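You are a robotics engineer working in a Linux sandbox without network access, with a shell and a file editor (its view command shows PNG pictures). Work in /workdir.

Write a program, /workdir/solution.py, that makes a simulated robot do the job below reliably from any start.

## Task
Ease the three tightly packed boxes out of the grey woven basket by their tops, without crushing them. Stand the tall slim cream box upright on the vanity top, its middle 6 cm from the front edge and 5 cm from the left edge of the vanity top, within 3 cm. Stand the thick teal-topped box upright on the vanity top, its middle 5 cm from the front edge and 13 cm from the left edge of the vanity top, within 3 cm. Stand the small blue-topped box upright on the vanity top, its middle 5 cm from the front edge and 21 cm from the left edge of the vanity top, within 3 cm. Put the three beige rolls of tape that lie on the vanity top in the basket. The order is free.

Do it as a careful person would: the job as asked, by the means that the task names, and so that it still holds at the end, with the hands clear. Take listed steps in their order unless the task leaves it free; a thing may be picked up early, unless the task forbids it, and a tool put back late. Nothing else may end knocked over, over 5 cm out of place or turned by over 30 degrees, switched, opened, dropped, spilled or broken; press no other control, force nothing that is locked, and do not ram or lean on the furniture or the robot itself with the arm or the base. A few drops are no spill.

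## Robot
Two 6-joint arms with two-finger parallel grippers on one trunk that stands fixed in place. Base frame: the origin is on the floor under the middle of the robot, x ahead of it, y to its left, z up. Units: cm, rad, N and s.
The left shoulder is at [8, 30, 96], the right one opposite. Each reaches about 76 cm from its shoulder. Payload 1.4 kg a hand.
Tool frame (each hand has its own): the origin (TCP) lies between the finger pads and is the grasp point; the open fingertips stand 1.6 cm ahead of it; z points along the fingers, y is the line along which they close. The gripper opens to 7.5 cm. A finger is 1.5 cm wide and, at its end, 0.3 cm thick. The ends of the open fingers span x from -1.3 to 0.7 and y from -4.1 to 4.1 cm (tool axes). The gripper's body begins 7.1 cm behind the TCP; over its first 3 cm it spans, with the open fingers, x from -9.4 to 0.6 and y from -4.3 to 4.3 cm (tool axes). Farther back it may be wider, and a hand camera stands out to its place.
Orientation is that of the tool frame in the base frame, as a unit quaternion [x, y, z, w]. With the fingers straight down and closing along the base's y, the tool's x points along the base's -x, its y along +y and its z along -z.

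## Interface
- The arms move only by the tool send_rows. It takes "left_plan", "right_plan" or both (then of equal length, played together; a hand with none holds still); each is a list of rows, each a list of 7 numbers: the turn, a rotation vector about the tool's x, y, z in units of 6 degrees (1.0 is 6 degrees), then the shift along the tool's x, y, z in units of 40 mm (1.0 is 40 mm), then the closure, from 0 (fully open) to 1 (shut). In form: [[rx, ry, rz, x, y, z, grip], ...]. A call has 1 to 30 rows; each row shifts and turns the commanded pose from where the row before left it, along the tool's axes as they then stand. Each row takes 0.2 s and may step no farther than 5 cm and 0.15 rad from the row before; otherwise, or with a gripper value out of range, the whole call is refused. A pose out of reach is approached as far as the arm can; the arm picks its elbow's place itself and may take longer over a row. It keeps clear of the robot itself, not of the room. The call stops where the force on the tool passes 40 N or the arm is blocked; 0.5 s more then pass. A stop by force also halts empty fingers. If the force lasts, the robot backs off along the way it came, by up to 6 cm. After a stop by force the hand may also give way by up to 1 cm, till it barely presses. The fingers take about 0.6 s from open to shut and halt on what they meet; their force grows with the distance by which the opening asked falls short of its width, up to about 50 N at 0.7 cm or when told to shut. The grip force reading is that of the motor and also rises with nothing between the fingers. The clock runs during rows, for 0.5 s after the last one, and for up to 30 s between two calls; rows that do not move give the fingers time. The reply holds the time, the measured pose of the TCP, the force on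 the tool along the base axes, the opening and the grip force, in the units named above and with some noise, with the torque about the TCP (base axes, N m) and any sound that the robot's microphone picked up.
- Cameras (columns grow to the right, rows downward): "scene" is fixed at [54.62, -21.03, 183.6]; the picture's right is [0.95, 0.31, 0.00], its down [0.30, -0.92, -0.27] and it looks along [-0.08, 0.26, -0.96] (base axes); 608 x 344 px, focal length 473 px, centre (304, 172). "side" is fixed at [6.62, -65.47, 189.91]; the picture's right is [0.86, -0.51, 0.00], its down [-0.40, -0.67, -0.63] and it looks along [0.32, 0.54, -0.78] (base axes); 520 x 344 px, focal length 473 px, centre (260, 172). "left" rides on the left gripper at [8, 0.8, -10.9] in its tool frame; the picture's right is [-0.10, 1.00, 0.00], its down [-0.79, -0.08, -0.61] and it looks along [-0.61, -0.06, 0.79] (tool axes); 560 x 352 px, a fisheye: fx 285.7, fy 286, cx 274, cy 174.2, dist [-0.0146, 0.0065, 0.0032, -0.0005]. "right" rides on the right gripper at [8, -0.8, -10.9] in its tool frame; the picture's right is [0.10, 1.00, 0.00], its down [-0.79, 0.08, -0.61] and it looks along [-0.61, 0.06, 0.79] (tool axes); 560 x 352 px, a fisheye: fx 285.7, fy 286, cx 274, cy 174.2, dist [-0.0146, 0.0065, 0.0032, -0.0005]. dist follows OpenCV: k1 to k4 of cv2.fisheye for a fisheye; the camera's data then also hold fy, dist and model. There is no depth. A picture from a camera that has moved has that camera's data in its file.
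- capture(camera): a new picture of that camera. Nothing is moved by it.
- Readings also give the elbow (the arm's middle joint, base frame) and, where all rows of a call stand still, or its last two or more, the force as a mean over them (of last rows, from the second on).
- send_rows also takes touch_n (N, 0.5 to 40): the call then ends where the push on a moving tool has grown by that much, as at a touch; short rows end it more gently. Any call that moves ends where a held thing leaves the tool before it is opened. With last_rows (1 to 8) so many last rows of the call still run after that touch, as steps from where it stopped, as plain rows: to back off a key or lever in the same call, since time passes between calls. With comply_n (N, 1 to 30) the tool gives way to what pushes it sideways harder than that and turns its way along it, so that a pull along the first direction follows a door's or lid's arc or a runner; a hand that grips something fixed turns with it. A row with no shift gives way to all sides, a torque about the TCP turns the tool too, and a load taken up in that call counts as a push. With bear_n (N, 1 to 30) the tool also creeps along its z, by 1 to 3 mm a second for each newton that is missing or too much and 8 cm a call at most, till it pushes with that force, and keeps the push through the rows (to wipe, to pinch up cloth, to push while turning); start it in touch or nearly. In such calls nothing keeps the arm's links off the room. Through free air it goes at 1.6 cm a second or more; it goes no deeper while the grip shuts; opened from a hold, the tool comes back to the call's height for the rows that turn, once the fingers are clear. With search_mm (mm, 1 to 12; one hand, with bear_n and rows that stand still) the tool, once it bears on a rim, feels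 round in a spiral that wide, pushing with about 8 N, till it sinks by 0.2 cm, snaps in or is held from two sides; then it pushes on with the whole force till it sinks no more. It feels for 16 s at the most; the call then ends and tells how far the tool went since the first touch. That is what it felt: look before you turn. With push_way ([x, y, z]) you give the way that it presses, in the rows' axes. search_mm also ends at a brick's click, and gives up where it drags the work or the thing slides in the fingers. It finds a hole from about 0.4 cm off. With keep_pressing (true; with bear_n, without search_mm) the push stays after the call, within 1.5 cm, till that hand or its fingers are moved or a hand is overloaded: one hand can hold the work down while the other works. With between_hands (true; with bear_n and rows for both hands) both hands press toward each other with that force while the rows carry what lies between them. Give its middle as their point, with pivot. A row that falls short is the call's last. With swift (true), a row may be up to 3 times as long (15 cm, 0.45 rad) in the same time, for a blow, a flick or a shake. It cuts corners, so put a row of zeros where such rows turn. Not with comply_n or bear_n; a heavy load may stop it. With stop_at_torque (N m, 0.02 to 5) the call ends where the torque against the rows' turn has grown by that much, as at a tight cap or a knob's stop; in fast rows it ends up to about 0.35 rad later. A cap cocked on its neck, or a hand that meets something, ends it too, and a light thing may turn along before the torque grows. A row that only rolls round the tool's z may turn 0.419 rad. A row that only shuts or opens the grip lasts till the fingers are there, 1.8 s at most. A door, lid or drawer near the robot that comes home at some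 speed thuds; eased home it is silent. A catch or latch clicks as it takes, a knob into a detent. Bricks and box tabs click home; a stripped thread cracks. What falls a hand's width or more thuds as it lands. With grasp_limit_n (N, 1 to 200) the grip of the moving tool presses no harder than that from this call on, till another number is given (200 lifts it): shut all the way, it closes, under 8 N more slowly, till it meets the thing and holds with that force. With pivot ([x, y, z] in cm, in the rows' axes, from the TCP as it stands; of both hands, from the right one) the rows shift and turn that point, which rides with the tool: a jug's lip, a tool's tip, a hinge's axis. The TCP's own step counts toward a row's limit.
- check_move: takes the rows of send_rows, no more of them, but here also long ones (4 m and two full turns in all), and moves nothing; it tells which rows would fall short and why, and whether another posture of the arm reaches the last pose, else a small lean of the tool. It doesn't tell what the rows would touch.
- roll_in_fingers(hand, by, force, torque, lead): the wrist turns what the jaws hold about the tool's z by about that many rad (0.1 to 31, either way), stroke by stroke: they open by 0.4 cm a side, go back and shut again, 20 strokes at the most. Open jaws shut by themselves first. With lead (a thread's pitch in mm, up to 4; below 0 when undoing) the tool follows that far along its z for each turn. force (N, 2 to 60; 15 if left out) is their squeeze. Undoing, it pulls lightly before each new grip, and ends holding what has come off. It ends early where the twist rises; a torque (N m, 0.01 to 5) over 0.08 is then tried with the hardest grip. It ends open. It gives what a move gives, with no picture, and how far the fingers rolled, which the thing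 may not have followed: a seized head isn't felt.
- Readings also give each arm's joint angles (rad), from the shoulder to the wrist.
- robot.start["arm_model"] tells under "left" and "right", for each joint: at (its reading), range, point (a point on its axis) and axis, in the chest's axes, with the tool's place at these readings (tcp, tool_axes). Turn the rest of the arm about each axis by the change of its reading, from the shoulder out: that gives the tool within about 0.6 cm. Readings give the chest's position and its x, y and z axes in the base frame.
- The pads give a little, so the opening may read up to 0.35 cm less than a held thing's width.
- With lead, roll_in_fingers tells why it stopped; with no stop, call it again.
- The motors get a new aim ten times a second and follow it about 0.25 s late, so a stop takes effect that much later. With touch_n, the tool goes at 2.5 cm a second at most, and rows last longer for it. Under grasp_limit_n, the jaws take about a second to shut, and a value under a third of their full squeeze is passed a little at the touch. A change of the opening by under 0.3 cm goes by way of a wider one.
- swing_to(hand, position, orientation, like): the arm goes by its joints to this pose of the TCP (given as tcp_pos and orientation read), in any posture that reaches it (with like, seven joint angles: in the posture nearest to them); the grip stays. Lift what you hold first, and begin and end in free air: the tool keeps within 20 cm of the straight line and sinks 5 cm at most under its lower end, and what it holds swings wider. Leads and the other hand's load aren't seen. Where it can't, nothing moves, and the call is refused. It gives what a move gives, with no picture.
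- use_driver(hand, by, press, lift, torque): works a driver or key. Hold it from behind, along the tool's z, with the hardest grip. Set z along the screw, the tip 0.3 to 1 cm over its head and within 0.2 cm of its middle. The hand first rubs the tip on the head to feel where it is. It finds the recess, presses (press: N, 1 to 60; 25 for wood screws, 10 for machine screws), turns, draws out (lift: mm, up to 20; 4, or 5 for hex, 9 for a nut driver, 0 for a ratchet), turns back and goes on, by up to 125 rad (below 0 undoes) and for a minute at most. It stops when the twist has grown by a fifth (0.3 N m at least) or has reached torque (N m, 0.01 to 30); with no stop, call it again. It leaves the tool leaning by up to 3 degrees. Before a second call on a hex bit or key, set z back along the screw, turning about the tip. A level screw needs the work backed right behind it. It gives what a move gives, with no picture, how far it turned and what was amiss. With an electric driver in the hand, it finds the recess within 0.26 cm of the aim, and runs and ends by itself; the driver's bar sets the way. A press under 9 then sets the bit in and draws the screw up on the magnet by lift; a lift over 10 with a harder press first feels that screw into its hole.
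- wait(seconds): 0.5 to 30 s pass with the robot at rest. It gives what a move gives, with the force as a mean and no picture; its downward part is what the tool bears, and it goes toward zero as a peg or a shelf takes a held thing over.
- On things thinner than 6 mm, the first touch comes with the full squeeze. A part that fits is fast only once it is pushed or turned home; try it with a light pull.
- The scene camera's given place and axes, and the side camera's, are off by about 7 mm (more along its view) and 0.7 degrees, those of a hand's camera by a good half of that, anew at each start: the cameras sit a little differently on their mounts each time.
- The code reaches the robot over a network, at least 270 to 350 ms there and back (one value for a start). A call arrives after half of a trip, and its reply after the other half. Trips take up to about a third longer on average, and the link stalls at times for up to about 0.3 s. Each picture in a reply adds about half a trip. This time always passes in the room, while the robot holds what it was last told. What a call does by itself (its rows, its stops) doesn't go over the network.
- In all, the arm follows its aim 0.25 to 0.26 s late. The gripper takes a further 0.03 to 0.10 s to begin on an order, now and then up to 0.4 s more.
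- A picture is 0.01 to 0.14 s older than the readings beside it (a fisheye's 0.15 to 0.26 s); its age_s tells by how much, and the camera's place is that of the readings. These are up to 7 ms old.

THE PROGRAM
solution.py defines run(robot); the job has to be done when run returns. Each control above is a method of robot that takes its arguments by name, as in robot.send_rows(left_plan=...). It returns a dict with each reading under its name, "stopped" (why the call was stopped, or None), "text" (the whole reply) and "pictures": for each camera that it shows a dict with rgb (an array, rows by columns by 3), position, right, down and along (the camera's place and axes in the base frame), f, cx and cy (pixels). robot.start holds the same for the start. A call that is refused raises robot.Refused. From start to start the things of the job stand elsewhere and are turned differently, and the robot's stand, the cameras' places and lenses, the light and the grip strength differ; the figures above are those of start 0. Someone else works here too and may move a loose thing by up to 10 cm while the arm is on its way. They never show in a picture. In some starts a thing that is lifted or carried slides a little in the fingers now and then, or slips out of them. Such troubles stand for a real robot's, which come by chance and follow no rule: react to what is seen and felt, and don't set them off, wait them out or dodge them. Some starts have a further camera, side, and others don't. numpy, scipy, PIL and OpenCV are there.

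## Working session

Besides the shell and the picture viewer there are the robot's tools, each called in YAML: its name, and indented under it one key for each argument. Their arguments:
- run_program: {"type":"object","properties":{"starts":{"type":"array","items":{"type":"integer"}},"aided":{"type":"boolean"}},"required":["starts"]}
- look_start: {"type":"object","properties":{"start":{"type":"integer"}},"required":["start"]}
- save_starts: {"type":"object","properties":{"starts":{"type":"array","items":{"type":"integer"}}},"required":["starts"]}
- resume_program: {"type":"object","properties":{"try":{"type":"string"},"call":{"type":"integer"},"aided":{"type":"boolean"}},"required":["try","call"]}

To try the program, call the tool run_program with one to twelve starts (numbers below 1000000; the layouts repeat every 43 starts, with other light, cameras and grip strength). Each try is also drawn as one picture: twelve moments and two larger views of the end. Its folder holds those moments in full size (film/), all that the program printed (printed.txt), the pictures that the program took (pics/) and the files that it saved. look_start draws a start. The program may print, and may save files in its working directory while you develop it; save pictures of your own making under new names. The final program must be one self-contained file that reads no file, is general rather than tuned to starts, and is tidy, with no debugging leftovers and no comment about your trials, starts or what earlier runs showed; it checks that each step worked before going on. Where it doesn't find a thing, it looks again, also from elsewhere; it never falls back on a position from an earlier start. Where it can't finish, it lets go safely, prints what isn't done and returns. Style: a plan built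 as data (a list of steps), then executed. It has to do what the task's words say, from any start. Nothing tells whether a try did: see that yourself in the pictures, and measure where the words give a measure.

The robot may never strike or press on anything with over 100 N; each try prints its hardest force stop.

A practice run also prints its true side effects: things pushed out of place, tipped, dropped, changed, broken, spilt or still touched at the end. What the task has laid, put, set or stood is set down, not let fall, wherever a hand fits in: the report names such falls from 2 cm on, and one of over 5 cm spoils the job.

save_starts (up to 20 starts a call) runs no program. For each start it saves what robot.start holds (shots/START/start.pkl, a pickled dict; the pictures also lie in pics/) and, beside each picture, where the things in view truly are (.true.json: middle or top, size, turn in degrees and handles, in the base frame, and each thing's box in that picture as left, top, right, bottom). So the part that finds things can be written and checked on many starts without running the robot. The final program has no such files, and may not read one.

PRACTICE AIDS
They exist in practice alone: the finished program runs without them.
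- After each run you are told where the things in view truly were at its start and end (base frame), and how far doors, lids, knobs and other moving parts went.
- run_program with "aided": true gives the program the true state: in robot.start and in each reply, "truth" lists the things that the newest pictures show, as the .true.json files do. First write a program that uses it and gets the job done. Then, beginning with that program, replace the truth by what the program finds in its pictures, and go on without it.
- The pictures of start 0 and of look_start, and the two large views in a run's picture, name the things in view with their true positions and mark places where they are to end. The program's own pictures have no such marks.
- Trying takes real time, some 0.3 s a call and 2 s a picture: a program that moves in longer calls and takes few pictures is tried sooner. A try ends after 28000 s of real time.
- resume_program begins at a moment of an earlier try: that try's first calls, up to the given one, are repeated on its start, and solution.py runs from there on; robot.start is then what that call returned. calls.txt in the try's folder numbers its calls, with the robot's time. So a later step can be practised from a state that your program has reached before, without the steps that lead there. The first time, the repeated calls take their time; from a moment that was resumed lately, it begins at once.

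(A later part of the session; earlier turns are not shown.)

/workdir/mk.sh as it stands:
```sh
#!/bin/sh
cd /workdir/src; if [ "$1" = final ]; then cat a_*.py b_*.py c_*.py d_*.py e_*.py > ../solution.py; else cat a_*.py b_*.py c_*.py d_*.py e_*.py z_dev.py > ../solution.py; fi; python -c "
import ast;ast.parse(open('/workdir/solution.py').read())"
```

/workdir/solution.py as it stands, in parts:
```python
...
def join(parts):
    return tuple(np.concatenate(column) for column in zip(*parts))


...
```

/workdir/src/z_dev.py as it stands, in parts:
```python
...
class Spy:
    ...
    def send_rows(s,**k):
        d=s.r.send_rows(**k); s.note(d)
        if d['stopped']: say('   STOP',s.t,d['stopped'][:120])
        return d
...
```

```bash
cd /workdir; cat src/a_base.py src/b_hand.py
```

```text
"""Unpack three boxes from a basket on a vanity top and put three rolls of tape in it.

The fixed cameras give a model of the scene. Before each close move the working hand's own
camera is matched to that model, which tells where the fingers truly are. The left hand stands
the boxes; the rolls are put in by whichever hand gets lower into the basket.
Lengths are in cm and angles in rad, but for the hand's heading and tilt (degrees).
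"""
import contextlib
import copy
import itertools
from typing import NamedTuple

import cv2
import numpy as np
from scipy.spatial.transform import Rotation

TOP = 85.0                    # height of the vanity top
SLAB, NOSE = 3.4, 1.5         # its thickness, and the radius of its rounded front edge
WALL_JOINT = 1.1              # how far the wall's tiles and sealant stand over its left edge
BASIN_MIDDLE = (26.5, -49.7)  # from its front left corner
BASIN_RADII = (23.5, 26.7)
BASKET = (10.8, 12.8, 8.8)    # outer size
BASKET_WALL = 0.4
ROLL = (5.16, 5.16, 1.6)
ROLL_HOLE = 1.21              # radius
BOXES = {"cream": (8.8, 3.0, 18.2), "teal": (9.0, 5.3, 14.8), "blue": (6.2, 2.4, 9.8)}
ROLLS = ("roll 1", "roll 2", "roll 3")
UP = np.array([0.0, 0.0, 1.0])


class Trouble(Exception):
    """A step did not work out."""


# ---------------------------------------------------------------- geometry

def turn(vector):
    return Rotation.from_rotvec(vector).as_matrix()


def turn_vector(matrix):
    return Rotation.from_matrix(matrix).as_rotvec()


def about(axis, angle):
    """Rotation about a base axis, for one angle or many."""
    return turn(np.multiply.outer(angle, np.eye(3)[axis]))


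def nearest_rotation(columns):
    u, _, vt = np.linalg.svd(np.array(columns, float).T)
    return u @ vt


def aim(heading, tilt):
    """Tool orientation with level jaws, the fingers tilted from straight down toward the heading."""
    return about(2, np.radians(heading)) @ about(1, -np.radians(tilt)) @ np.diag([-1.0, 1.0, -1.0])


def patch(a, b, c, d, step):
    """Points on the four-sided face that spans from edge a-b to edge c-d."""
    a, b, c, d = np.array([a, b, c, d], float)
    m = int(max(np.linalg.norm(b - a), np.linalg.norm(d - c)) / step) + 2
    n = int(max(np.linalg.norm(c - a), np.linalg.norm(d - b)) / step) + 2
    return np.linspace(np.linspace(a, b, m), np.linspace(c, d, m), n).reshape(-1, 3)


def segment(a, b, step):
    """Points on a straight edge, and its direction at each."""
    a, b = np.array([a, b], float)
    length = np.linalg.norm(b - a)
    n = max(2, int(length / step))
    return a + ((np.arange(n) + 0.5) / n)[:, None] * (b - a), np.tile((b - a) / length, (n, 1))


def join(parts):
    return tuple(np.concatenate(column) for column in zip(*parts))


def stack(poses):
    return tuple(np.array(part) for part in zip(*poses))


def box_distance(points, half):
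    d = np.abs(points) - half
    return np.sqrt((np.maximum(d, 0) ** 2).sum(-1)) + np.minimum(d.max(-1), 0)


def between(a, b, step=1.0, angle=0.08):
    """Poses on the straight way from pose a to pose b, without a."""
    spin = turn_vector(b[1] @ a[1].T)
    n = int(max(np.linalg.norm(b[0] - a[0]) / step, np.linalg.norm(spin) / angle)) + 1
    s = np.arange(1, n + 1)[:, None] / n
    return a[0] + s * (b[0] - a[0]), turn(s * spin) @ a[1]


def through(poses, step=1.0, angle=0.08):
    return join([between(a, b, step, angle) for a, b in zip(poses, poses[1:])])


def apart(a, b):
    """How unlike two poses are, a turn counting as the way that it takes the wrist."""
    return np.hypot(np.linalg.norm(a[0] - b[0]), 12 * np.linalg.norm(a[1] - b[1]))


def shifted(pose, by):
    return pose[0] + by, pose[1]


class Thing:
    """A box, a roll or the basket: its size, its pose and how well that is known."""

    def __init__(self, name, kind, size, pos, yaw=0.0):
        self.name, self.kind = name, kind
        self.half = np.array(size, float) / 2
        self.pos, self.R = np.array(pos, float), about(2, yaw)
        self.doubt = 0.4

    @property
    def yaw(self):
        return np.arctan2(self.R[1, 0], self.R[0, 0])

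    @property
    def top(self):
        return self.pos[2] + np.abs(self.R[2]) @ self.half

    @property
    def foot(self):
        return 2 * self.pos[2] - self.top

    @property
    def on_edge(self):
        return self.kind == "roll" and abs(self.R[2, 2]) < 0.7

    @property
    def is_askew(self):
        """Whether it is a roll that does not lie flat on the vanity top."""
        return self.kind == "roll" and self.top > TOP + 1.3 * ROLL[2]

    @property
    def is_stacked(self):
        return self.kind == "roll" and self.foot > TOP + 0.6 * ROLL[2]

    @property
    def is_round(self):
        """Whether it is the same however it is turned on the spot."""
        return self.kind == "roll" and abs(self.R[2, 2]) > 0.99

    def width(self):
        """Its size between jaws that close along y."""
        return 2 * self.half[np.abs(self.R[1]).argmax()]

    def resting(self, floor, R):
        """The thing turned that way, its foot at that height."""
        return self.at([*self.pos[:2], floor + np.abs(R[2]) @ self.half], R)

    def standing(self, floor):
        """The thing set level at that height."""
        return self.resting(floor, about(2, self.yaw) @ about(0, np.pi / 2 * self.on_edge))

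    def at(self, pos, R=None):
        other = Thing(self.name, self.kind, 2 * self.half, pos)
        other.R = self.R if R is None else R
        return other

    def place(self, points):
        return points @ self.R.T + self.pos

    def local(self, points):
        return (points - self.pos) @ self.R

    def distance(self, points):
        q = self.local(points)
        if self.kind == "roll":
            return box_distance(np.stack([np.hypot(q[..., 0], q[..., 1]), q[..., 2]], -1), self.half[1:])
        outside = box_distance(q, self.half)
        if self.kind == "box":
            return outside
        hollow = self.half + [-BASKET_WALL, -BASKET_WALL, 20]
        return np.maximum(outside, -box_distance(q - (20 + BASKET_WALL) * UP, hollow))

    def skin(self):
        """Points on its sides, in its own frame."""
        n = 20 if self.kind == "roll" else 4
        a = (np.arange(n + 1) + 0.5) * 2 * np.pi / n
        ring = np.c_[np.cos(a), np.sin(a), np.ones(n + 1)] * self.half
        if self.kind != "roll":
            ring[:, :2] *= np.sqrt(2)
        flip = np.array([1, 1, -1])
        return np.concatenate([patch(p, q, p * flip, q * flip, 1.5) for p, q in zip(ring, ring[1:])])


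def vanity_at(front, left):
    return Thing("vanity", "vanity", (50, 100, SLAB), (front + 25, left - 50, TOP - SLAB / 2))


class World:
    """The vanity top, and the things on it by name. What is lost from sight still counts as being in the way."""

    def __init__(self, vanity, things, lost=()):
        self.vanity = vanity
        self.things = {thing.name: thing for thing in things}
        self.lost = {thing.name: thing for thing in lost if thing.name not in self.things}
        self.known = {**self.things, **self.lost}

    @property
    def front(self):
        return self.vanity.pos[0] - self.vanity.half[0]

    @property
    def left(self):
        return self.vanity.pos[1] + self.vanity.half[1]

    def __getitem__(self, name):
        if name not in self.things:
            raise Trouble(f"the {name} is not to be seen")
        return self.things[name]

    def __iter__(self):
        return iter(self.things.values())

    def without(self, *names):
        return World(self.vanity, [thing for thing in self if thing.name not in names], self.lost.values())

    def including(self, *things):
        return World(self.vanity, [*self, *things], self.lost.values())

    def losing(self, *things):
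        return World(self.vanity, self.without(*(thing.name for thing in things)), [*self.lost.values(), *things])

    def in_basket(self, thing):
        basket = self.known["basket"]
        return bool((np.abs(basket.local(thing.pos)[:2]) < basket.half[:2] - 0.5).all())

    def landed(self, thing):
        """The thing standing on what is below it."""
        return thing.standing(TOP + BASKET_WALL * self.in_basket(thing))

    def from_basin(self, points):
        """How far points are beyond the basin's rim, seen from above."""
        middle = np.array([self.front, self.left]) + BASIN_MIDDLE
        return (np.linalg.norm((points[..., :2] - middle) / BASIN_RADII, axis=-1) - 1) * np.mean(BASIN_RADII)

    def on_top(self, points):
        """Those of the points that are over the flat of the vanity top."""
        flat = (points[:, 0] > self.front + NOSE) & (points[:, 1] < self.left - WALL_JOINT - 1.5)
        return points[flat & (self.from_basin(points) > 0)]

    def distances(self, points):
        """For the fixed parts and each thing: its kind and its distance from the points."""
        q = points - [self.front, self.left, TOP]
        yield "top", box_distance(q - [50, 0, -50], np.array([50, 200, 50]))
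        yield "wall", np.minimum(box_distance(q - [46.9, 49.2, -27.2], np.full(3, 50)),
                                 box_distance(q - [53, 50.3, 0], np.array([50, 50, 45])))
        yield "basin", np.hypot(np.maximum(self.from_basin(points) + 1.8, 0), np.maximum(q[..., 2], 0)) - 1.9
        for thing in self.known.values():
            packed = thing.kind == "box" and self.in_basket(thing)
            yield "packed" if packed else thing.kind, thing.distance(points)

    def clearance(self, points):
        """The points' distance from all that stands on the vanity top or beside it."""
        return np.min([distance for kind, distance in self.distances(points) if kind != "top"], 0)


# ---------------------------------------------------------------- the arm's build

SIGN = {"left": 1, "right": -1}
UPPER_ARM, FOREARM, FOREARM_BEND = 26.4, np.hypot(24.5, 6.0), np.arctan2(6.0, 24.5)
WRIST_LINK, WRIST_TO_TCP = 7.4, np.array([4.4, 0.0, 16.63])
WRIST_AXES = np.array([[0, 0, 1.0], [0, 1, 0], [-1, 0, 0]])
LIMITS = np.array([[-2.58, 3.01], [-1.53, 2.05], [0.04, 3.05], [-1.53, 1.53], [0.04, 3.10], [-2.05, 2.05]])
STRETCH = 51.2                # from shoulder to wrist, with the elbow still a little bent
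STEADY = 48.5                 # up to this stretch the arm makes small moves well
TIP = np.array([0.72, 0.0, 1.6])   # the fingertips' lower corner in the tool frame
OPEN = 7.5


def shoulder(side):
    return np.array([6.0, 30.0 * SIGN[side], 96.0])


def inverse(side, p, R):
    """Joint angles for many tool poses, and how far each stretches the arm."""
    sign = SIGN[side]
    wrist = p - R @ WRIST_TO_TCP - shoulder(side)
    swing = np.arctan2(wrist[:, 1], wrist[:, 0])
    local = about(2, -swing) @ R
    yaw = np.arcsin(np.clip(local[:, 1, 2], -1, 1))
    pitch = np.arctan2(-local[:, 2, 2], local[:, 0, 2])
    r = np.hypot(wrist[:, 0], wrist[:, 1]) - 2 - WRIST_LINK * np.cos(pitch)
    h = wrist[:, 2] + WRIST_LINK * np.sin(pitch)
    stretch = np.hypot(r, h)
    bend = np.arccos(np.clip((stretch ** 2 - UPPER_ARM ** 2 - FOREARM ** 2) / (2 * UPPER_ARM * FOREARM), -1, 0.993))
    lean = np.arctan2(r, h) - np.arctan2(FOREARM * np.sin(bend), UPPER_ARM + FOREARM * np.cos(bend))
    elbow = bend + FOREARM_BEND
    rest = (about(1, pitch) @ about(2, yaw) @ WRIST_AXES).transpose(0, 2, 1) @ local
    roll = np.arctan2(rest[:, 1, 0], rest[:, 0, 0])
    q = [-sign * swing, lean, elbow, pitch - lean - elbow + np.pi / 2, np.pi / 2 + sign * yaw, -sign * roll]
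    return np.stack(q, 1), stretch


def forward(side, q):
    """Tool poses for many sets of joint angles."""
    sign = SIGN[side]
    fore = q[:, 1] + q[:, 2] - FOREARM_BEND
    pitch = q[:, 1] + q[:, 2] + q[:, 3] - np.pi / 2
    r = 2 + UPPER_ARM * np.sin(q[:, 1]) + FOREARM * np.sin(fore) + WRIST_LINK * np.cos(pitch)
    h = UPPER_ARM * np.cos(q[:, 1]) + FOREARM * np.cos(fore) - WRIST_LINK * np.sin(pitch)
    swing = -sign * q[:, 0]
    R = (about(2, swing) @ about(1, pitch) @ about(2, sign * (q[:, 4] - np.pi / 2))
         @ WRIST_AXES @ about(2, -sign * q[:, 5]))
    return shoulder(side) + np.c_[r * np.cos(swing), r * np.sin(swing), h] + R @ WRIST_TO_TCP, R


def mirrored(points, side):
    """Points of the left hand, as that hand has them."""
    return points * np.array([1, SIGN[side], 1])


def finger_points():
    """One finger's surface, its pad at y = 0. Sections: z, upper x, thickness below and above."""
    sections = [(1.6, -0.75, 0.3, 0.3), (-1.45, -3.3, 0.62, 0.45), (-5.2, -8.4, 2.3, 2.0), (-6.6, -9.4, 2.3, 2.3)]
    rings = [[(0.72, 0, z), (0.72, low, z), (x, high, z), (x, 0, z)] for z, x, low, high in sections]
    faces = [patch(a[i], a[i - 1], b[i], b[i - 1], 1.3) for a, b in zip(rings, rings[1:]) for i in range(4)]
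    return np.unique(np.concatenate(faces).round(2), axis=0)


def body_balls():
    """The gripper's body, motor, wrist and camera as balls: x, y, z and radius."""
    faces = [patch((0.65, -4.3, -7.1), (0.65, 4.3, -7.1), (0.65, -4.3, -10), (0.65, 4.3, -10), 1.5),
             patch((0.65, -4.3, -7.1), (0.65, 4.3, -7.1), (-9.4, -4.3, -7.1), (-9.4, 4.3, -7.1), 2.2)]
    faces += [patch((0.65, y, -7.1), (-9.4, y, -7.1), (0.65, y, -10), (-9.4, y, -10), 1.7) for y in (-4.3, 4.3)]
    plate = np.concatenate(faces)
    return np.concatenate([np.c_[plate, np.zeros(len(plate))],
                           [[-4.4, 0, z, 3.4] for z in (-12, -14.5, -17, -20)],
                           [[x, 0.4, -12.5, 1.0] for x in np.arange(-1, 8, 1.2)],
                           [[8.7, 0.8, -11.9, 1.7]]])


FINGER, BODY = finger_points(), body_balls()


def hand_balls(side, gap):
    finger = FINGER + [0, gap / 2, 0]
    fingers = np.r_[finger, finger * [1, -1, 1]]
    return np.r_[np.c_[fingers, np.zeros(len(fingers))], BODY * [1, SIGN[side], 1, 1]]


# ---------------------------------------------------------------- moving a hand

PLAY = np.radians([0.21, 0.76, 0.47, 0.36, 0.36, 0.27])   # how far friction holds each joint back


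class Hand:
    """Moves one hand along true poses, making up for friction and for the readings' error."""

    def __init__(self, robot, side):
        self.robot, self.side = robot, side
        self.error = np.zeros(6)   # true pose less read pose: shift and turn
        self.sightings = []        # poses at which the camera has told the error, and that error
        self.mount = None          # the camera's true pose in the tool frame
        self.sag = np.zeros(6)     # what the joints trail by, whichever way they go
        self.empty_sag = self.sag  # the same before it took up its load
        self.closure = 0.0
        self.held = None           # the thing in the fingers, in the tool frame
        self.read(robot.start)
        self.command = self.reading
        self.eye = (robot.start["pictures"][side]["position"] - self.reading[0]) @ self.reading[1]   # as it is read

    def read(self, reply):
        self.reading = (np.array(reply[self.side + "_tcp_pos"], float),
                        Rotation.from_quat(reply[self.side + "_orientation"]).as_matrix())
        self.gap = reply[self.side + "_finger_gap"]
        self.elbow = np.array(reply[self.side + "_elbow"], float)

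    @property
    def pose(self):
        return self.reading[0] + self.error[:3], turn(self.error[3:]) @ self.reading[1]

    def in_tool_frame(self, thing):
        p, R = self.pose
        return thing.at((thing.pos - p) @ R, R.T @ thing.R)

    @property
    def load(self):
        """The held thing, in the room."""
        p, R = self.pose
        return self.held.at(p + R @ self.held.pos, R @ self.held.R)

    def usual_error(self, pose):
        """The error to expect at a pose, from that seen at like poses."""
        if not self.sightings:
            return self.error
        weights = [(1 + (apart(pose, seen) / 6) ** 2) ** -2 for seen, _ in self.sightings]
        return np.average([error for _, error in self.sightings], 0, weights)

    def joints(self, p, R):
        return inverse(self.side, p - self.error[:3], turn(-self.error[3:]) @ R)

    def reaches(self, p, R, spare=0.0):
        q, stretch = self.joints(p, R)
        room = 0.03 + 0.08 * spare
        return (stretch < STRETCH - spare) & (q > LIMITS[:, 0] + room).all(1) & (q < LIMITS[:, 1] - room).all(1)

    def send(self, rows, **options):
        for i in range(0, len(rows), 30):
            try:
                reply = self.robot.send_rows(**{self.side + "_plan": rows[i:i + 30]}, **options)
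            except self.robot.Refused as refusal:
                raise Trouble(f"a move was refused: {refusal}")
            self.read(reply)
            if reply["stopped"]:
                self.command = self.reading
                raise Trouble(f"a move was stopped: {reply['stopped']}")

    def move(self, *poses, speed=2.0, free=True):
        """Go through the poses at speed cm a row; with free, nothing may be in the way. Gives what is left of it."""
        start, before = self.pose, self.error
        if self.sightings and min(apart(poses[-1], start), apart(poses[-1], self.sightings[-1][0])) > 8:
            self.error = self.usual_error(poses[-1])
        p, R = join([stack([start]), through([start, *poses], speed, 0.03 * min(speed + 0.6, 3))])
        errors = np.linspace(before, self.error, len(p))
        q, stretch = inverse(self.side, p - errors[:, :3], turn(-errors[:, 3:]) @ R)
        if stretch[1:].max() > STRETCH + 1.0 or np.abs(q[1:] - q[1:].clip(*LIMITS.T)).max() > 0.02:
            self.error = before
            raise Trouble("the way leads out of reach")
        way = np.clip(np.diff(q, axis=0) / np.radians(0.06), -1, 1)
        commands = [self.command, *zip(*forward(self.side, q[1:] + PLAY * way + self.sag))]
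        commands = [self.command, *zip(*through(commands, 4.5, 0.14))]
        self.command = commands[-1]
        self.send([[*map(float, turn_vector(a[1].T @ b[1]) / np.radians(6)),
                    *map(float, a[1].T @ (b[0] - a[0]) / 4), self.closure] for a, b in zip(commands, commands[1:])])
        left = poses[-1][0] - self.pose[0]
        if free and np.linalg.norm(left / [1.3, 1.3, 3.0]) > 1:
            self.move(shifted(self.pose, -left / np.linalg.norm(left)), free=False)
            raise Trouble("the hand was held back")
        if free:
            short = q[-1] - self.joints(*stack([self.pose]))[0][0]
            self.sag = np.clip(self.sag + 0.3 * short, -0.03, 0.03)
        return left

    def settle(self, pose, within):
        """Go to the pose and correct what is left. Gives False, and stops pushing, if something holds the hand up."""
        sag, lefts = self.sag, []
        for _ in range(4):
            p, R = self.pose
            if np.linalg.norm((pose[0] - p) / within) < 1 and np.linalg.norm(turn_vector(pose[1] @ R.T)) < 0.015:
                break
            lefts.append(self.move(pose, speed=1.0))
            if len(lefts) >= 3 and np.ptp(lefts[-3:], axis=0).max() < 0.08:
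                self.sag = sag
                self.move(self.pose, free=False)
                return False
        return True

    def still_picture(self):
        """A picture of the hand's camera, once the arm has come to rest."""
        for _ in range(4):
            picture, (p, R) = self.robot.capture(camera=self.side)["pictures"][self.side], self.reading
            if np.linalg.norm(p + R @ self.eye - picture["position"]) < 0.4:
                break
            self.read(self.robot.wait(seconds=0.5))
        return picture

    def open_to(self, gap, rows=1):
        closure = float(np.clip(1 - gap / OPEN, 0, 1))
        steps = np.linspace(1 - self.gap / OPEN, closure, rows + 1)[1:].clip(0, 1)
        self.closure = closure
        self.send([[0.0] * 6 + [float(c)] for c in (*steps, closure)])

    def let_go(self, wider, rows):
        width, self.held = self.held.width(), None
        self.open_to(width + wider, rows)

    def shut(self, force):
        self.closure = 1.0
        self.send([[0.0] * 6 + [1.0]] * 4, grasp_limit_n=force)


# ---------------------------------------------------------------- planning

MARGIN = {"box": 0.7, "packed": 0.3, "basket": 0.3, "roll": 0.3, "wall": 0.5, "basin": 0.2, "top": 0.1}
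DIP = 2.0   # how far a travelling hand may sink under its way


def loaded_balls(hand, gap, held):
    skin = np.zeros((0, 3)) if held is None else held.place(held.skin())
    return np.r_[hand_balls(hand.side, gap), np.c_[skin, np.zeros(len(skin))]]


def room(hand, world, p, R, gap, held=None, low=False):
    """For each pose, the least distance of the hand and its load from anything, beyond the margin.

    With low, the fingertips are meant to come close to the vanity top.
    """
    balls = loaded_balls(hand, gap, held)
    least = np.empty(len(p))
    for i in range(0, len(p), 64):
        points = p[i:i + 64, None] + balls[:, :3] @ R[i:i + 64].transpose(0, 2, 1)
        least[i:i + 64] = np.min([((d - balls[:, 3]).min(1) - MARGIN[kind]) * (6 if low and kind == "top" else 1)
                                  for kind, d in world.distances(points)], 0)
    return least


def headroom(hand, world, p, R, gap, held):
    """For each pose, how far below it the hand and its load can get when they come straight down."""
    balls = loaded_balls(hand, gap, held)
    balls = balls[balls[:, 0] > -4.5]
    cell, corner = 0.15, np.array([world.front - 25, world.left - 60])
    floor = np.dstack([np.moveaxis(np.indices((450, 450)), 0, -1) * cell + corner, np.zeros((450, 450))])
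    sink = np.full(len(p), np.inf)
    for radius in np.unique(balls[:, 3]):
        heights = np.where(floor[..., 0] > world.front - 1 - radius, TOP + 1.0, 0.0)
        heights[floor[..., 1] > world.left - 2 - radius] = 200
        for thing in world.known.values():
            margin = MARGIN[thing.kind] + 0.25
            over = thing.distance(floor + thing.pos[2] * UP) < margin + radius
            heights[over] = np.maximum(heights[over], thing.top + margin)
        points = p[:, None] + balls[balls[:, 3] == radius, :3] @ R.transpose(0, 2, 1)
        i, j = np.moveaxis(np.rint((points[..., :2] - corner) / cell).astype(int).clip(0, 449), -1, 0)
        sink = np.minimum(sink, (points[..., 2] - radius - heights[i, j]).min(1))
    return sink


def route(hand, world, goal):
    """The shortest of a set of ways to the goal that keeps well clear of everything, most of all of what is below."""
    start, gap, held = hand.pose, hand.gap, hand.held
    ends = room(hand, world, *stack([start, goal]), gap, held)
    slack = np.clip(STRETCH - hand.joints(*stack([start, goal]))[1].max() - 0.1, -0.6, 0.0)

    def merit(a, b):
        """Zero for a straight leg with all the room that is wanted, less for a tighter one."""
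        p, R = between(a, b, 1.1, 0.1)
        if not hand.reaches(p, R, slack).all():
            return -np.inf
        far = np.linalg.norm(p[:, None] - [start[0], goal[0]], axis=2)
        wanted = (ends + 0.15 * far).min(1).clip(None, 1.5)
        free = room(hand, world, p, R, gap, held)
        if (free < np.minimum(wanted, 0) - 0.2).any():
            return -np.inf
        dipped = p - np.clip(0.7 * far.min(1, keepdims=True) - 0.5, 0, DIP) * UP
        return min(0.0, (np.minimum(free, room(hand, world, dipped, R, gap, held)) - wanted).min())

    asides = [np.array([-back, 0.0, up]) for back in (0, 2, 4.5, 9, 15) for up in (0, 2, 4.5, 9, 15)]
    outs, ins = ([(merit(end, shifted(end, aside)), shifted(end, aside)) for aside in asides] for end in (start, goal))
    ways = [(min(first, last), [start, a, b, goal]) for (first, a), (last, b) in itertools.product(outs, ins)]
    ways.sort(key=lambda entry: sum(np.linalg.norm(b[0] - a[0]) for a, b in zip(entry[1], entry[1][1:])))
    best, way = -np.inf, None
    for bound, poses in ways:
        if bound > best + 0.15 and (found := min(bound, merit(*poses[1:3]))) > best + 0.15:
            best, way = found, poses
    if way is None:
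        raise Trouble("there is no free way")
    return [b for a, b in zip(way, way[1:]) if apart(a, b) > 1e-6] or [goal]


def grasp_pose(thing, heading, tilt, ahead, height):
    """The pose whose fingertip corner lies that far ahead of the thing's middle, at that height."""
    R = aim(heading, tilt)
    tip = thing.pos + about(2, np.radians(heading)) @ [ahead, 0, 0]
    return np.array([tip[0], tip[1], height]) - R @ TIP, R


def carried(pose, thing, target):
    """Where the hand must go from this pose to bring the thing it holds to the target's pose."""
    spin = target.R @ thing.R.T
    return target.pos + spin @ (pose[0] - thing.pos), spin @ pose[1]


def backed(pose, distance, slope):
    """The pose drawn back toward the wrist, on a line that climbs at slope degrees."""
    level = pose[1][:, 2] - pose[1][:, 0]
    level = level * [1, 1, 0] / np.hypot(level[0], level[1])
    return shifted(pose, distance * (UP * np.sin(np.radians(slope)) - level * np.cos(np.radians(slope))))
```

```bash
cd /workdir; mkdir -p bak/src9 && cp src/* bak/src9/; cp solution.py bak/solution9.py; cat src/z_dev.py | head -80; ls runs | tail -12; cat runs/046_start1042/printed.txt | head -30; head -8 runs/046_start1042/calls.txt
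```

```text
# ======== development logging ========
import pickle, copy, time, traceback
NAMES={'scent refill box':'cream','cotton buds box':'teal','gauze box':'blue','woven basket':'basket'}
def dev_things(truth):
    out=[];k=0
    for x in truth:
        n=NAMES.get(x['name'])
        if n=='basket': out.append(Thing(n,'basket',BASKET,x['centre'],np.radians(x['yaw']+90)))
        elif n: out.append(Thing(n,'box',BOXES[n],x['centre'],np.radians(x['yaw'])))
        elif 'tape roll' in x['name']: k+=1; out.append(Thing(f'roll {k}','roll',ROLL,x['centre']))
    return out
LOG=[]; LAST={}; OUT=[]
def say(*a): OUT.append(' '.join(str(x) for x in a))
def fmt(v,n=1): return '['+' '.join(f'{x:.{n}f}' for x in v)+']'
class Spy:
    def __init__(s,r): s.r=r; s.t=0; s.truth=r.start.get('truth'); s.job=None; s.note(r.start)
    def __getattr__(s,n): return getattr(s.r,n)
    def note(s,d):
        s.t=d.get('time_s',s.t)
        s.q=None
        for l in d.get('text','').split('\n'):
            if s.t and l and not l.startswith(('time_s','left_','right_','chest','left joints allow','right joints allow')) and ('leant' in l or not d.get('pictures')): say('   NOTE',s.t,l[:130])
        if 'heard' in d.get('text',''): say('   HEARD',s.t,d['text'][d['text'].index('heard'):][:60].split('\n')[0])
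        if d.get('truth') and d.get('pictures'):
            s.truth=d['truth']
            for x in d['truth']:
                n=NAMES.get(x['name'])
                if 'tape roll' in x['name']:
                    rs=[k for k in LAST if k.startswith('r')]; c=np.array(x['centre'])
                    near=[k for k in rs if np.linalg.norm(LAST[k][0]-c)<0.3]
                    if not near: LAST[f'r{len(LAST)}']=(c,0,0); s.t and say('      ~roll',x['centre'],x['tilt'])
                elif n:
                    now=(np.array(x['centre']),x['yaw'],x['tilt'])
                    if n in LAST and (np.linalg.norm(LAST[n][0]-now[0])>.25 or abs(LAST[n][1]-now[1])>2 or abs(LAST[n][2]-now[2])>1): say('      ~'+n,x['centre'],x['yaw'],x['tilt']); LAST[n]=now
                    LAST.setdefault(n,now)
    def send_rows(s,**k):
        d=s.r.send_rows(**k); s.note(d)
        if d['stopped']: say('   STOP',s.t,d['stopped'][:120])
        return d
    def capture(s,camera):
        d=s.r.capture(camera=camera); s.note(d); j=s.job; h=j.hand
        LOG.append(dict(cam=camera,cams=dict(j.cameras),q=s.q,pic=d['pictures'][camera],truth=d.get('truth'),t=s.t,step=getattr(j,'dev_step',None),
            hand=copy.deepcopy(dict(side=h.side,error=h.error,sightings=h.sightings,mount=h.mount,reading=h.reading,gap=h.gap,elbow=h.elbow,held=h.held and h.held.__dict__)),
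            world=j.world and (j.world.front,j.world.left,copy.deepcopy([t.__dict__ for t in j.world.things.values()]))))
        return d
def wrap(cls,name,post=None,pre=None):
    f=getattr(cls,name)
    def g(self,*a,**k):
        pre and pre(self,*a,**k); t=time.process_time()
        try: r=f(self,*a,**k)
        except Trouble as e: say('   TROUBLE in',name,e); raise
        post and post(self,r,time.process_time()-t,*a,**k); return r
    setattr(cls,name,g)
def _init(j,r,t,robot): robot.job=j
wrap(Job,'__init__',_init)
def wrapf(name,post):
    f=globals()[name]
    def g(*a,**k):
        t=time.process_time()
        try: r=f(*a,**k)
        except Trouble as e: say('   TROUBLE in',name,e); raise
        post(r,time.process_time()-t,*a,**k); return r
    globals()[name]=g
JOB=[]
def off(th):
    j=JOB[0]; c=[x for x in dev_things(j.robot.truth or []) if x.kind==th.kind and (x.kind=='roll' or x.name==th.name)]
    return min((th.pos-x.pos for x in c),key=np.linalg.norm)-getattr(j,'dev_shift',0) if c else None
def _reg(r,t,h,view,things,*a,**k):
    j=JOB[0]; s=''
    for th in things:
        if th.name in r:
            e=off(th); s+=f' {th.name[0]+th.name[-1]}:{r[th.name]:.2f}'+(fmt(e[:2]) if e is not None and np.abs(e[:2]).max()>.45 else '')
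    say(f'  look#{len(LOG)-1} t{j.robot.t:.0f} at',fmt(h.pose[0]),'err',fmt(h.error[:3]),fmt(np.degrees(h.error[3:])),s)
wrapf('register',_reg)
def _load(r,t,h,view,*a):
    e=off(h.load); tilt=np.degrees(np.arctan2(h.load.R[0,2],h.load.R[2,2]))
    say(f'    load depth {h.load.top-(h.pose[0]+h.pose[1]@TIP)[2]:.1f} tilt {tilt:.0f}','' if e is None else 'off'+fmt(e),f'{t:.1f}s')
wrapf('register_load',_load)
def _surv(j,r,t):
043_start1045
043_start1047
043_start1049
045_start1042
046_start1042
046_start1056
046_start1062
046_start1064
046_start1067
046_start1077
046_start1086
046_start1087
1 3.3 s send_rows
2 6.1 s send_rows
3 6.3 s capture
4 13.8 s send_rows
5 15.0 s send_rows
6 15.3 s capture
7 17.6 s capture
8 18.1 s capture
```

```bash
cd /workdir; ./mk.sh final; cat >> solution.py <<'EOF'


def run(robot):
    def show(tag, d):
        t = [l for l in d["text"].split("\n") if l and not l.startswith(("right_", "chest", "left joints", "right joints"))]
        print(tag, " | ".join(t)[:700])
    show("start", robot.start)
    show("wait", robot.wait(seconds=0.5))
    show("zero", robot.send_rows(left_plan=[[0, 0, 0, 0, 0, 0, 0]] * 2))
    # tool x points along base -x: back
    show("back1", robot.send_rows(left_plan=[[0, 0, 0, 0.25, 0, 0, 0]] * 2))
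    show("back2", robot.send_rows(left_plan=[[0, 0, 0, 0.25, 0, 0, 0]] * 2))
    for i in range(6):
        show("up%d" % i, robot.send_rows(left_plan=[[0, 0, 0, 0, 0, -0.5, 0]] * 2))
EOF
```

```text
(no output)
```

run_program:
  starts: [1042]
  aided: true

```text
start 1042: the program ran to its end; ended at 12 s after 10 calls; force stops 0; side effects: none; picture: runs/047_start1042/film.png
truly, at the start (base frame, cm): scent refill box middle [62.2, 6.2, 94.5], turned 0.0 degrees; vanity top left end top [61.0, 13.5, 85.0], turned -90.0 degrees; cotton buds box middle [62.2, 10.6, 92.8], turned 0.0 degrees; gauze box middle [62.2, 3.3, 90.3], turned 0.0 degrees; plaster tape roll middle [55.5, -2.5, 85.8], turned -90.0 degrees; woven basket middle [62.2, 7.5, 89.4], turned -90.0 degrees; plaster tape roll middle [49.7, -3.5, 85.8], turned -90.0 degrees; plaster tape roll middle [50.3, -11.3, 85.8], turned 12.0 degrees; hand brush middle [40.2, 53.2, 74.8], turned -90.0 degrees; dustpan middle [43.2, 53.2, 73.6], turned -90.0 degrees; hand cream sachet middle [60.0, -60.0, 85.2], turned -90.0 degrees; squeezed toothpaste tube middle [51.9, -69.0, 85.9], turned -90.0 degrees; candle glass middle [54.8, 40.8, 111.7], turned -90.0 degrees; squeezed toothpaste tube cap middle [58.8, -69.0, 86.7], turned -90.0 degrees; first aid tin middle [51.2, 51.8, 111.1], turned -90.0 degrees
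truly, at the end (base frame, cm): scent refill box middle [62.2, 6.2, 94.5], turned 0.0 degrees; vanity top left end top [61.0, 13.5, 85.0], turned -90.0 degrees; cotton buds box middle [62.2, 10.6, 92.8], turned 0.0 degrees; gauze box middle [62.2, 3.3, 90.3], turned 0.0 degrees; plaster tape roll middle [55.5, -2.5, 85.8], turned -90.0 degrees; woven basket middle [62.2, 7.5, 89.4], turned -90.0 degrees; plaster tape roll middle [49.7, -3.5, 85.8], turned -90.0 degrees; plaster tape roll middle [50.3, -11.3, 85.8], turned 12.0 degrees; candle glass middle [54.8, 40.8, 111.7], turned -90.0 degrees; room spray bottle middle [55.4, 28.3, 117.9], turned -160.0 degrees; first aid tin middle [51.2, 51.8, 111.1], turned -90.0 degrees; first aid tin lid middle [51.2, 51.8, 115.5], turned to -0.0 degrees (shut 0.0, open 100.0); hand cream sachet middle [60.0, -60.0, 85.2], turned -90.0 degrees; squeezed toothpaste tube middle [51.9, -69.0, 85.9], turned -90.0 degrees; squeezed toothpaste tube cap middle [58.8, -69.0, 86.7], turned -90.0 degrees; hand brush middle [40.2, 53.2, 74.8], turned -90.0 degrees
truly, parts that move: first aid tin lid turns from 0 (shut) to 100 (open) degrees: -0 at the start, -0 to -0 on the way, -0 at the end
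rque: [-0.01, 0.03, 0.0] | left_finger_gap: 7.5 | left_grasp_force: 0.1 | left_joint angles: [0.005, 0.36, 0.0, 2.354, 0.428, 1.576, -0.005] | left_elbow: [17.29, 29.9, 120.7] | the left forearm leant on something, up to 4 N
back2 time_s: 4.8 | left_tcp_pos: [26.44, 30.05, 76.87] | left_orientation: [0.005, 1.0, 0.003, -0.001] | left_ft_force: [3.7, -0.8, -2.9] | left_torque: [0.01, 0.02, 0.01] | left_finger_gap: 7.5 | left_grasp_force: 0.0 | left_joint angles: [0.003, 0.304, 0.0, 2.442, 0.398, 1.576, -0.005] | left_elbow: [15.88, 29.99, 121.19]
up0 time_s: 5.9 | left_tcp_pos: [26.15, 30.01, 80.71] | left_orientation: [0.005, 1.0, 0.003, -0.002] | left_ft_force: [1.1, -1.2, -3.3] | left_torque: [-0.01, -0.05, 0.04] | left_finger_gap: 7.5 | left_grasp_force: 0.0 | left_joint angles: [0.005, 0.162, 0.0, 2.405, 0.576, 1.576, -0.005] | left_elbow: [12.3, 29.98, 122.1]
up1 time_s: 7.1 | left_tcp_pos: [26.15, 29.98, 84.7] | left_orientation: [0.006, 1.0, 0.003, -0.002] | left_ft_force: [0.7, 0.1, -2.8] | left_torque: [0.02, -0.06, -0.06] | left_finger_gap: 7.5 | left_grasp_force: 0.0 | left_joint angles: [0.007, 0.054, 0.0, 2.328, 0.761, 1.576, -0.003] | left_elbow: [9.4, 30.02, 122.42]
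up2 time_s: 8.3 | left_tcp_pos: [26.19, 29.99, 88.64] | left_orientation: [0.005, 1.0, 0.003, -0.001] | left_ft_force: [-0.4, 0.7, -4.6] | left_torque: [0.0, -0.08, -0.02] | left_finger_gap: 7.5 | left_grasp_force: 0.0 | left_joint angles: [0.007, -0.024, 0.0, 2.231, 0.937, 1.576, -0.003] | left_elbow: [7.29, 30.01, 122.39]
up3 time_s: 9.5 | left_tcp_pos: [26.15, 29.94, 92.67] | left_orientation: [0.006, 1.0, 0.003, -0.002] | left_ft_force: [0.1, -0.4, -2.3] | left_torque: [0.01, -0.09, -0.01] | left_finger_gap: 7.5 | left_grasp_force: 0.0 | left_joint angles: [0.009, -0.073, 0.0, 2.11, 1.108, 1.576, -0.003] | left_elbow: [6.0, 30.0, 122.31]
up4 time_s: 10.7 | left_tcp_pos: [26.14, 29.9, 96.61] | left_orientation: [0.006, 1.0, 0.003, -0.001] | left_ft_force: [-2.9, 0.5, -3.7] | left_torque: [0.02, -0.05, -0.04] | left_finger_gap: 7.5 | left_grasp_force: 0.0 | left_joint angles: [0.01, -0.098, 0.0, 1.974, 1.267, 1.576, -0.002] | left_elbow: [5.4, 29.99, 122.31]
up5 time_s: 11.9 | left_tcp_pos: [26.23, 29.89, 100.64] | left_orientation: [0.006, 1.0, 0.003, -0.001] | left_ft_force: [-0.6, -0.2, -2.8] | left_torque: [0.0, -0.03, -0.03] | left_finger_gap: 7.5 | left_grasp_force: 0.0 | left_joint angles: [0.01, -0.093, 0.0, 1.81, 1.426, 1.576, -0.002] | left_elbow: [5.51, 30.0, 122.3]
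```

```bash
cd /workdir; cat runs/047_start1042/printed.txt | sed 's/left_//g' | cut -c1-420 | head -8; ./mk.sh final
```

```text
start time_s: 0.0 | tcp_pos: [30.51, 30.01, 77.05] | orientation: [0.004, 1.0, 0.003, 0.005] | ft_force: [-0.1, 0.4, -0.5] | torque: [0.03, 0.01, 0.02] | finger_gap: 7.5 | grasp_force: 0.0 | joint angles: [0.005, 0.401, 0.0, 2.274, 0.456, 1.576, -0.005] | elbow: [18.31, 29.9, 120.3]
wait time_s: 1.2 | tcp_pos: [30.51, 29.99, 77.06] | orientation: [0.005, 1.0, 0.003, 0.005] | ft_force: [0.0, -1.2, -0.2] | mean force: [0.28, -0.21, 0.22] | torque: [-0.01, -0.01, 0.01] | finger_gap: 7.5 | grasp_force: 0.0 | joint angles: [0.005, 0.401, 0.0, 2.274, 0.456, 1.576, -0.005] | elbow: [18.31, 29.9, 120.3] | the left forearm leant on something, up to 6 N
zero time_s: 2.4 | tcp_pos: [30.51, 29.99, 77.06] | orientation: [0.005, 1.0, 0.003, 0.005] | ft_force: [0.1, -0.6, -0.3] | mean force: [-0.08, -0.2, 0.07] | torque: [0.0, 0.03, 0.02] | finger_gap: 7.5 | grasp_force: 0.1 | joint angles: [0.005, 0.4, 0.0, 2.274, 0.456, 1.576, -0.005] | elbow: [18.31, 29.9, 120.3] | the left forearm leant on something, up to 5 N
back1 time_s: 3.5 | tcp_pos: [28.45, 30.0, 76.86] | orientation: [0.005, 1.0, 0.003, -0.001] | ft_force: [4.0, -0.2, -1.6] | torque: [-0.01, 0.03, 0.0] | finger_gap: 7.5 | grasp_force: 0.1 | joint angles: [0.005, 0.36, 0.0, 2.354, 0.428, 1.576, -0.005] | elbow: [17.29, 29.9, 120.7] | the left forearm leant on something, up to 4 N
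back2 time_s: 4.8 | tcp_pos: [26.44, 30.05, 76.87] | orientation: [0.005, 1.0, 0.003, -0.001] | ft_force: [3.7, -0.8, -2.9] | torque: [0.01, 0.02, 0.01] | finger_gap: 7.5 | grasp_force: 0.0 | joint angles: [0.003, 0.304, 0.0, 2.442, 0.398, 1.576, -0.005] | elbow: [15.88, 29.99, 121.19]
up0 time_s: 5.9 | tcp_pos: [26.15, 30.01, 80.71] | orientation: [0.005, 1.0, 0.003, -0.002] | ft_force: [1.1, -1.2, -3.3] | torque: [-0.01, -0.05, 0.04] | finger_gap: 7.5 | grasp_force: 0.0 | joint angles: [0.005, 0.162, 0.0, 2.405, 0.576, 1.576, -0.005] | elbow: [12.3, 29.98, 122.1]
up1 time_s: 7.1 | tcp_pos: [26.15, 29.98, 84.7] | orientation: [0.006, 1.0, 0.003, -0.002] | ft_force: [0.7, 0.1, -2.8] | torque: [0.02, -0.06, -0.06] | finger_gap: 7.5 | grasp_force: 0.0 | joint angles: [0.007, 0.054, 0.0, 2.328, 0.761, 1.576, -0.003] | elbow: [9.4, 30.02, 122.42]
up2 time_s: 8.3 | tcp_pos: [26.19, 29.99, 88.64] | orientation: [0.005, 1.0, 0.003, -0.001] | ft_force: [-0.4, 0.7, -4.6] | torque: [0.0, -0.08, -0.02] | finger_gap: 7.5 | grasp_force: 0.0 | joint angles: [0.007, -0.024, 0.0, 2.231, 0.937, 1.576, -0.003] | elbow: [7.29, 30.01, 122.39]
```

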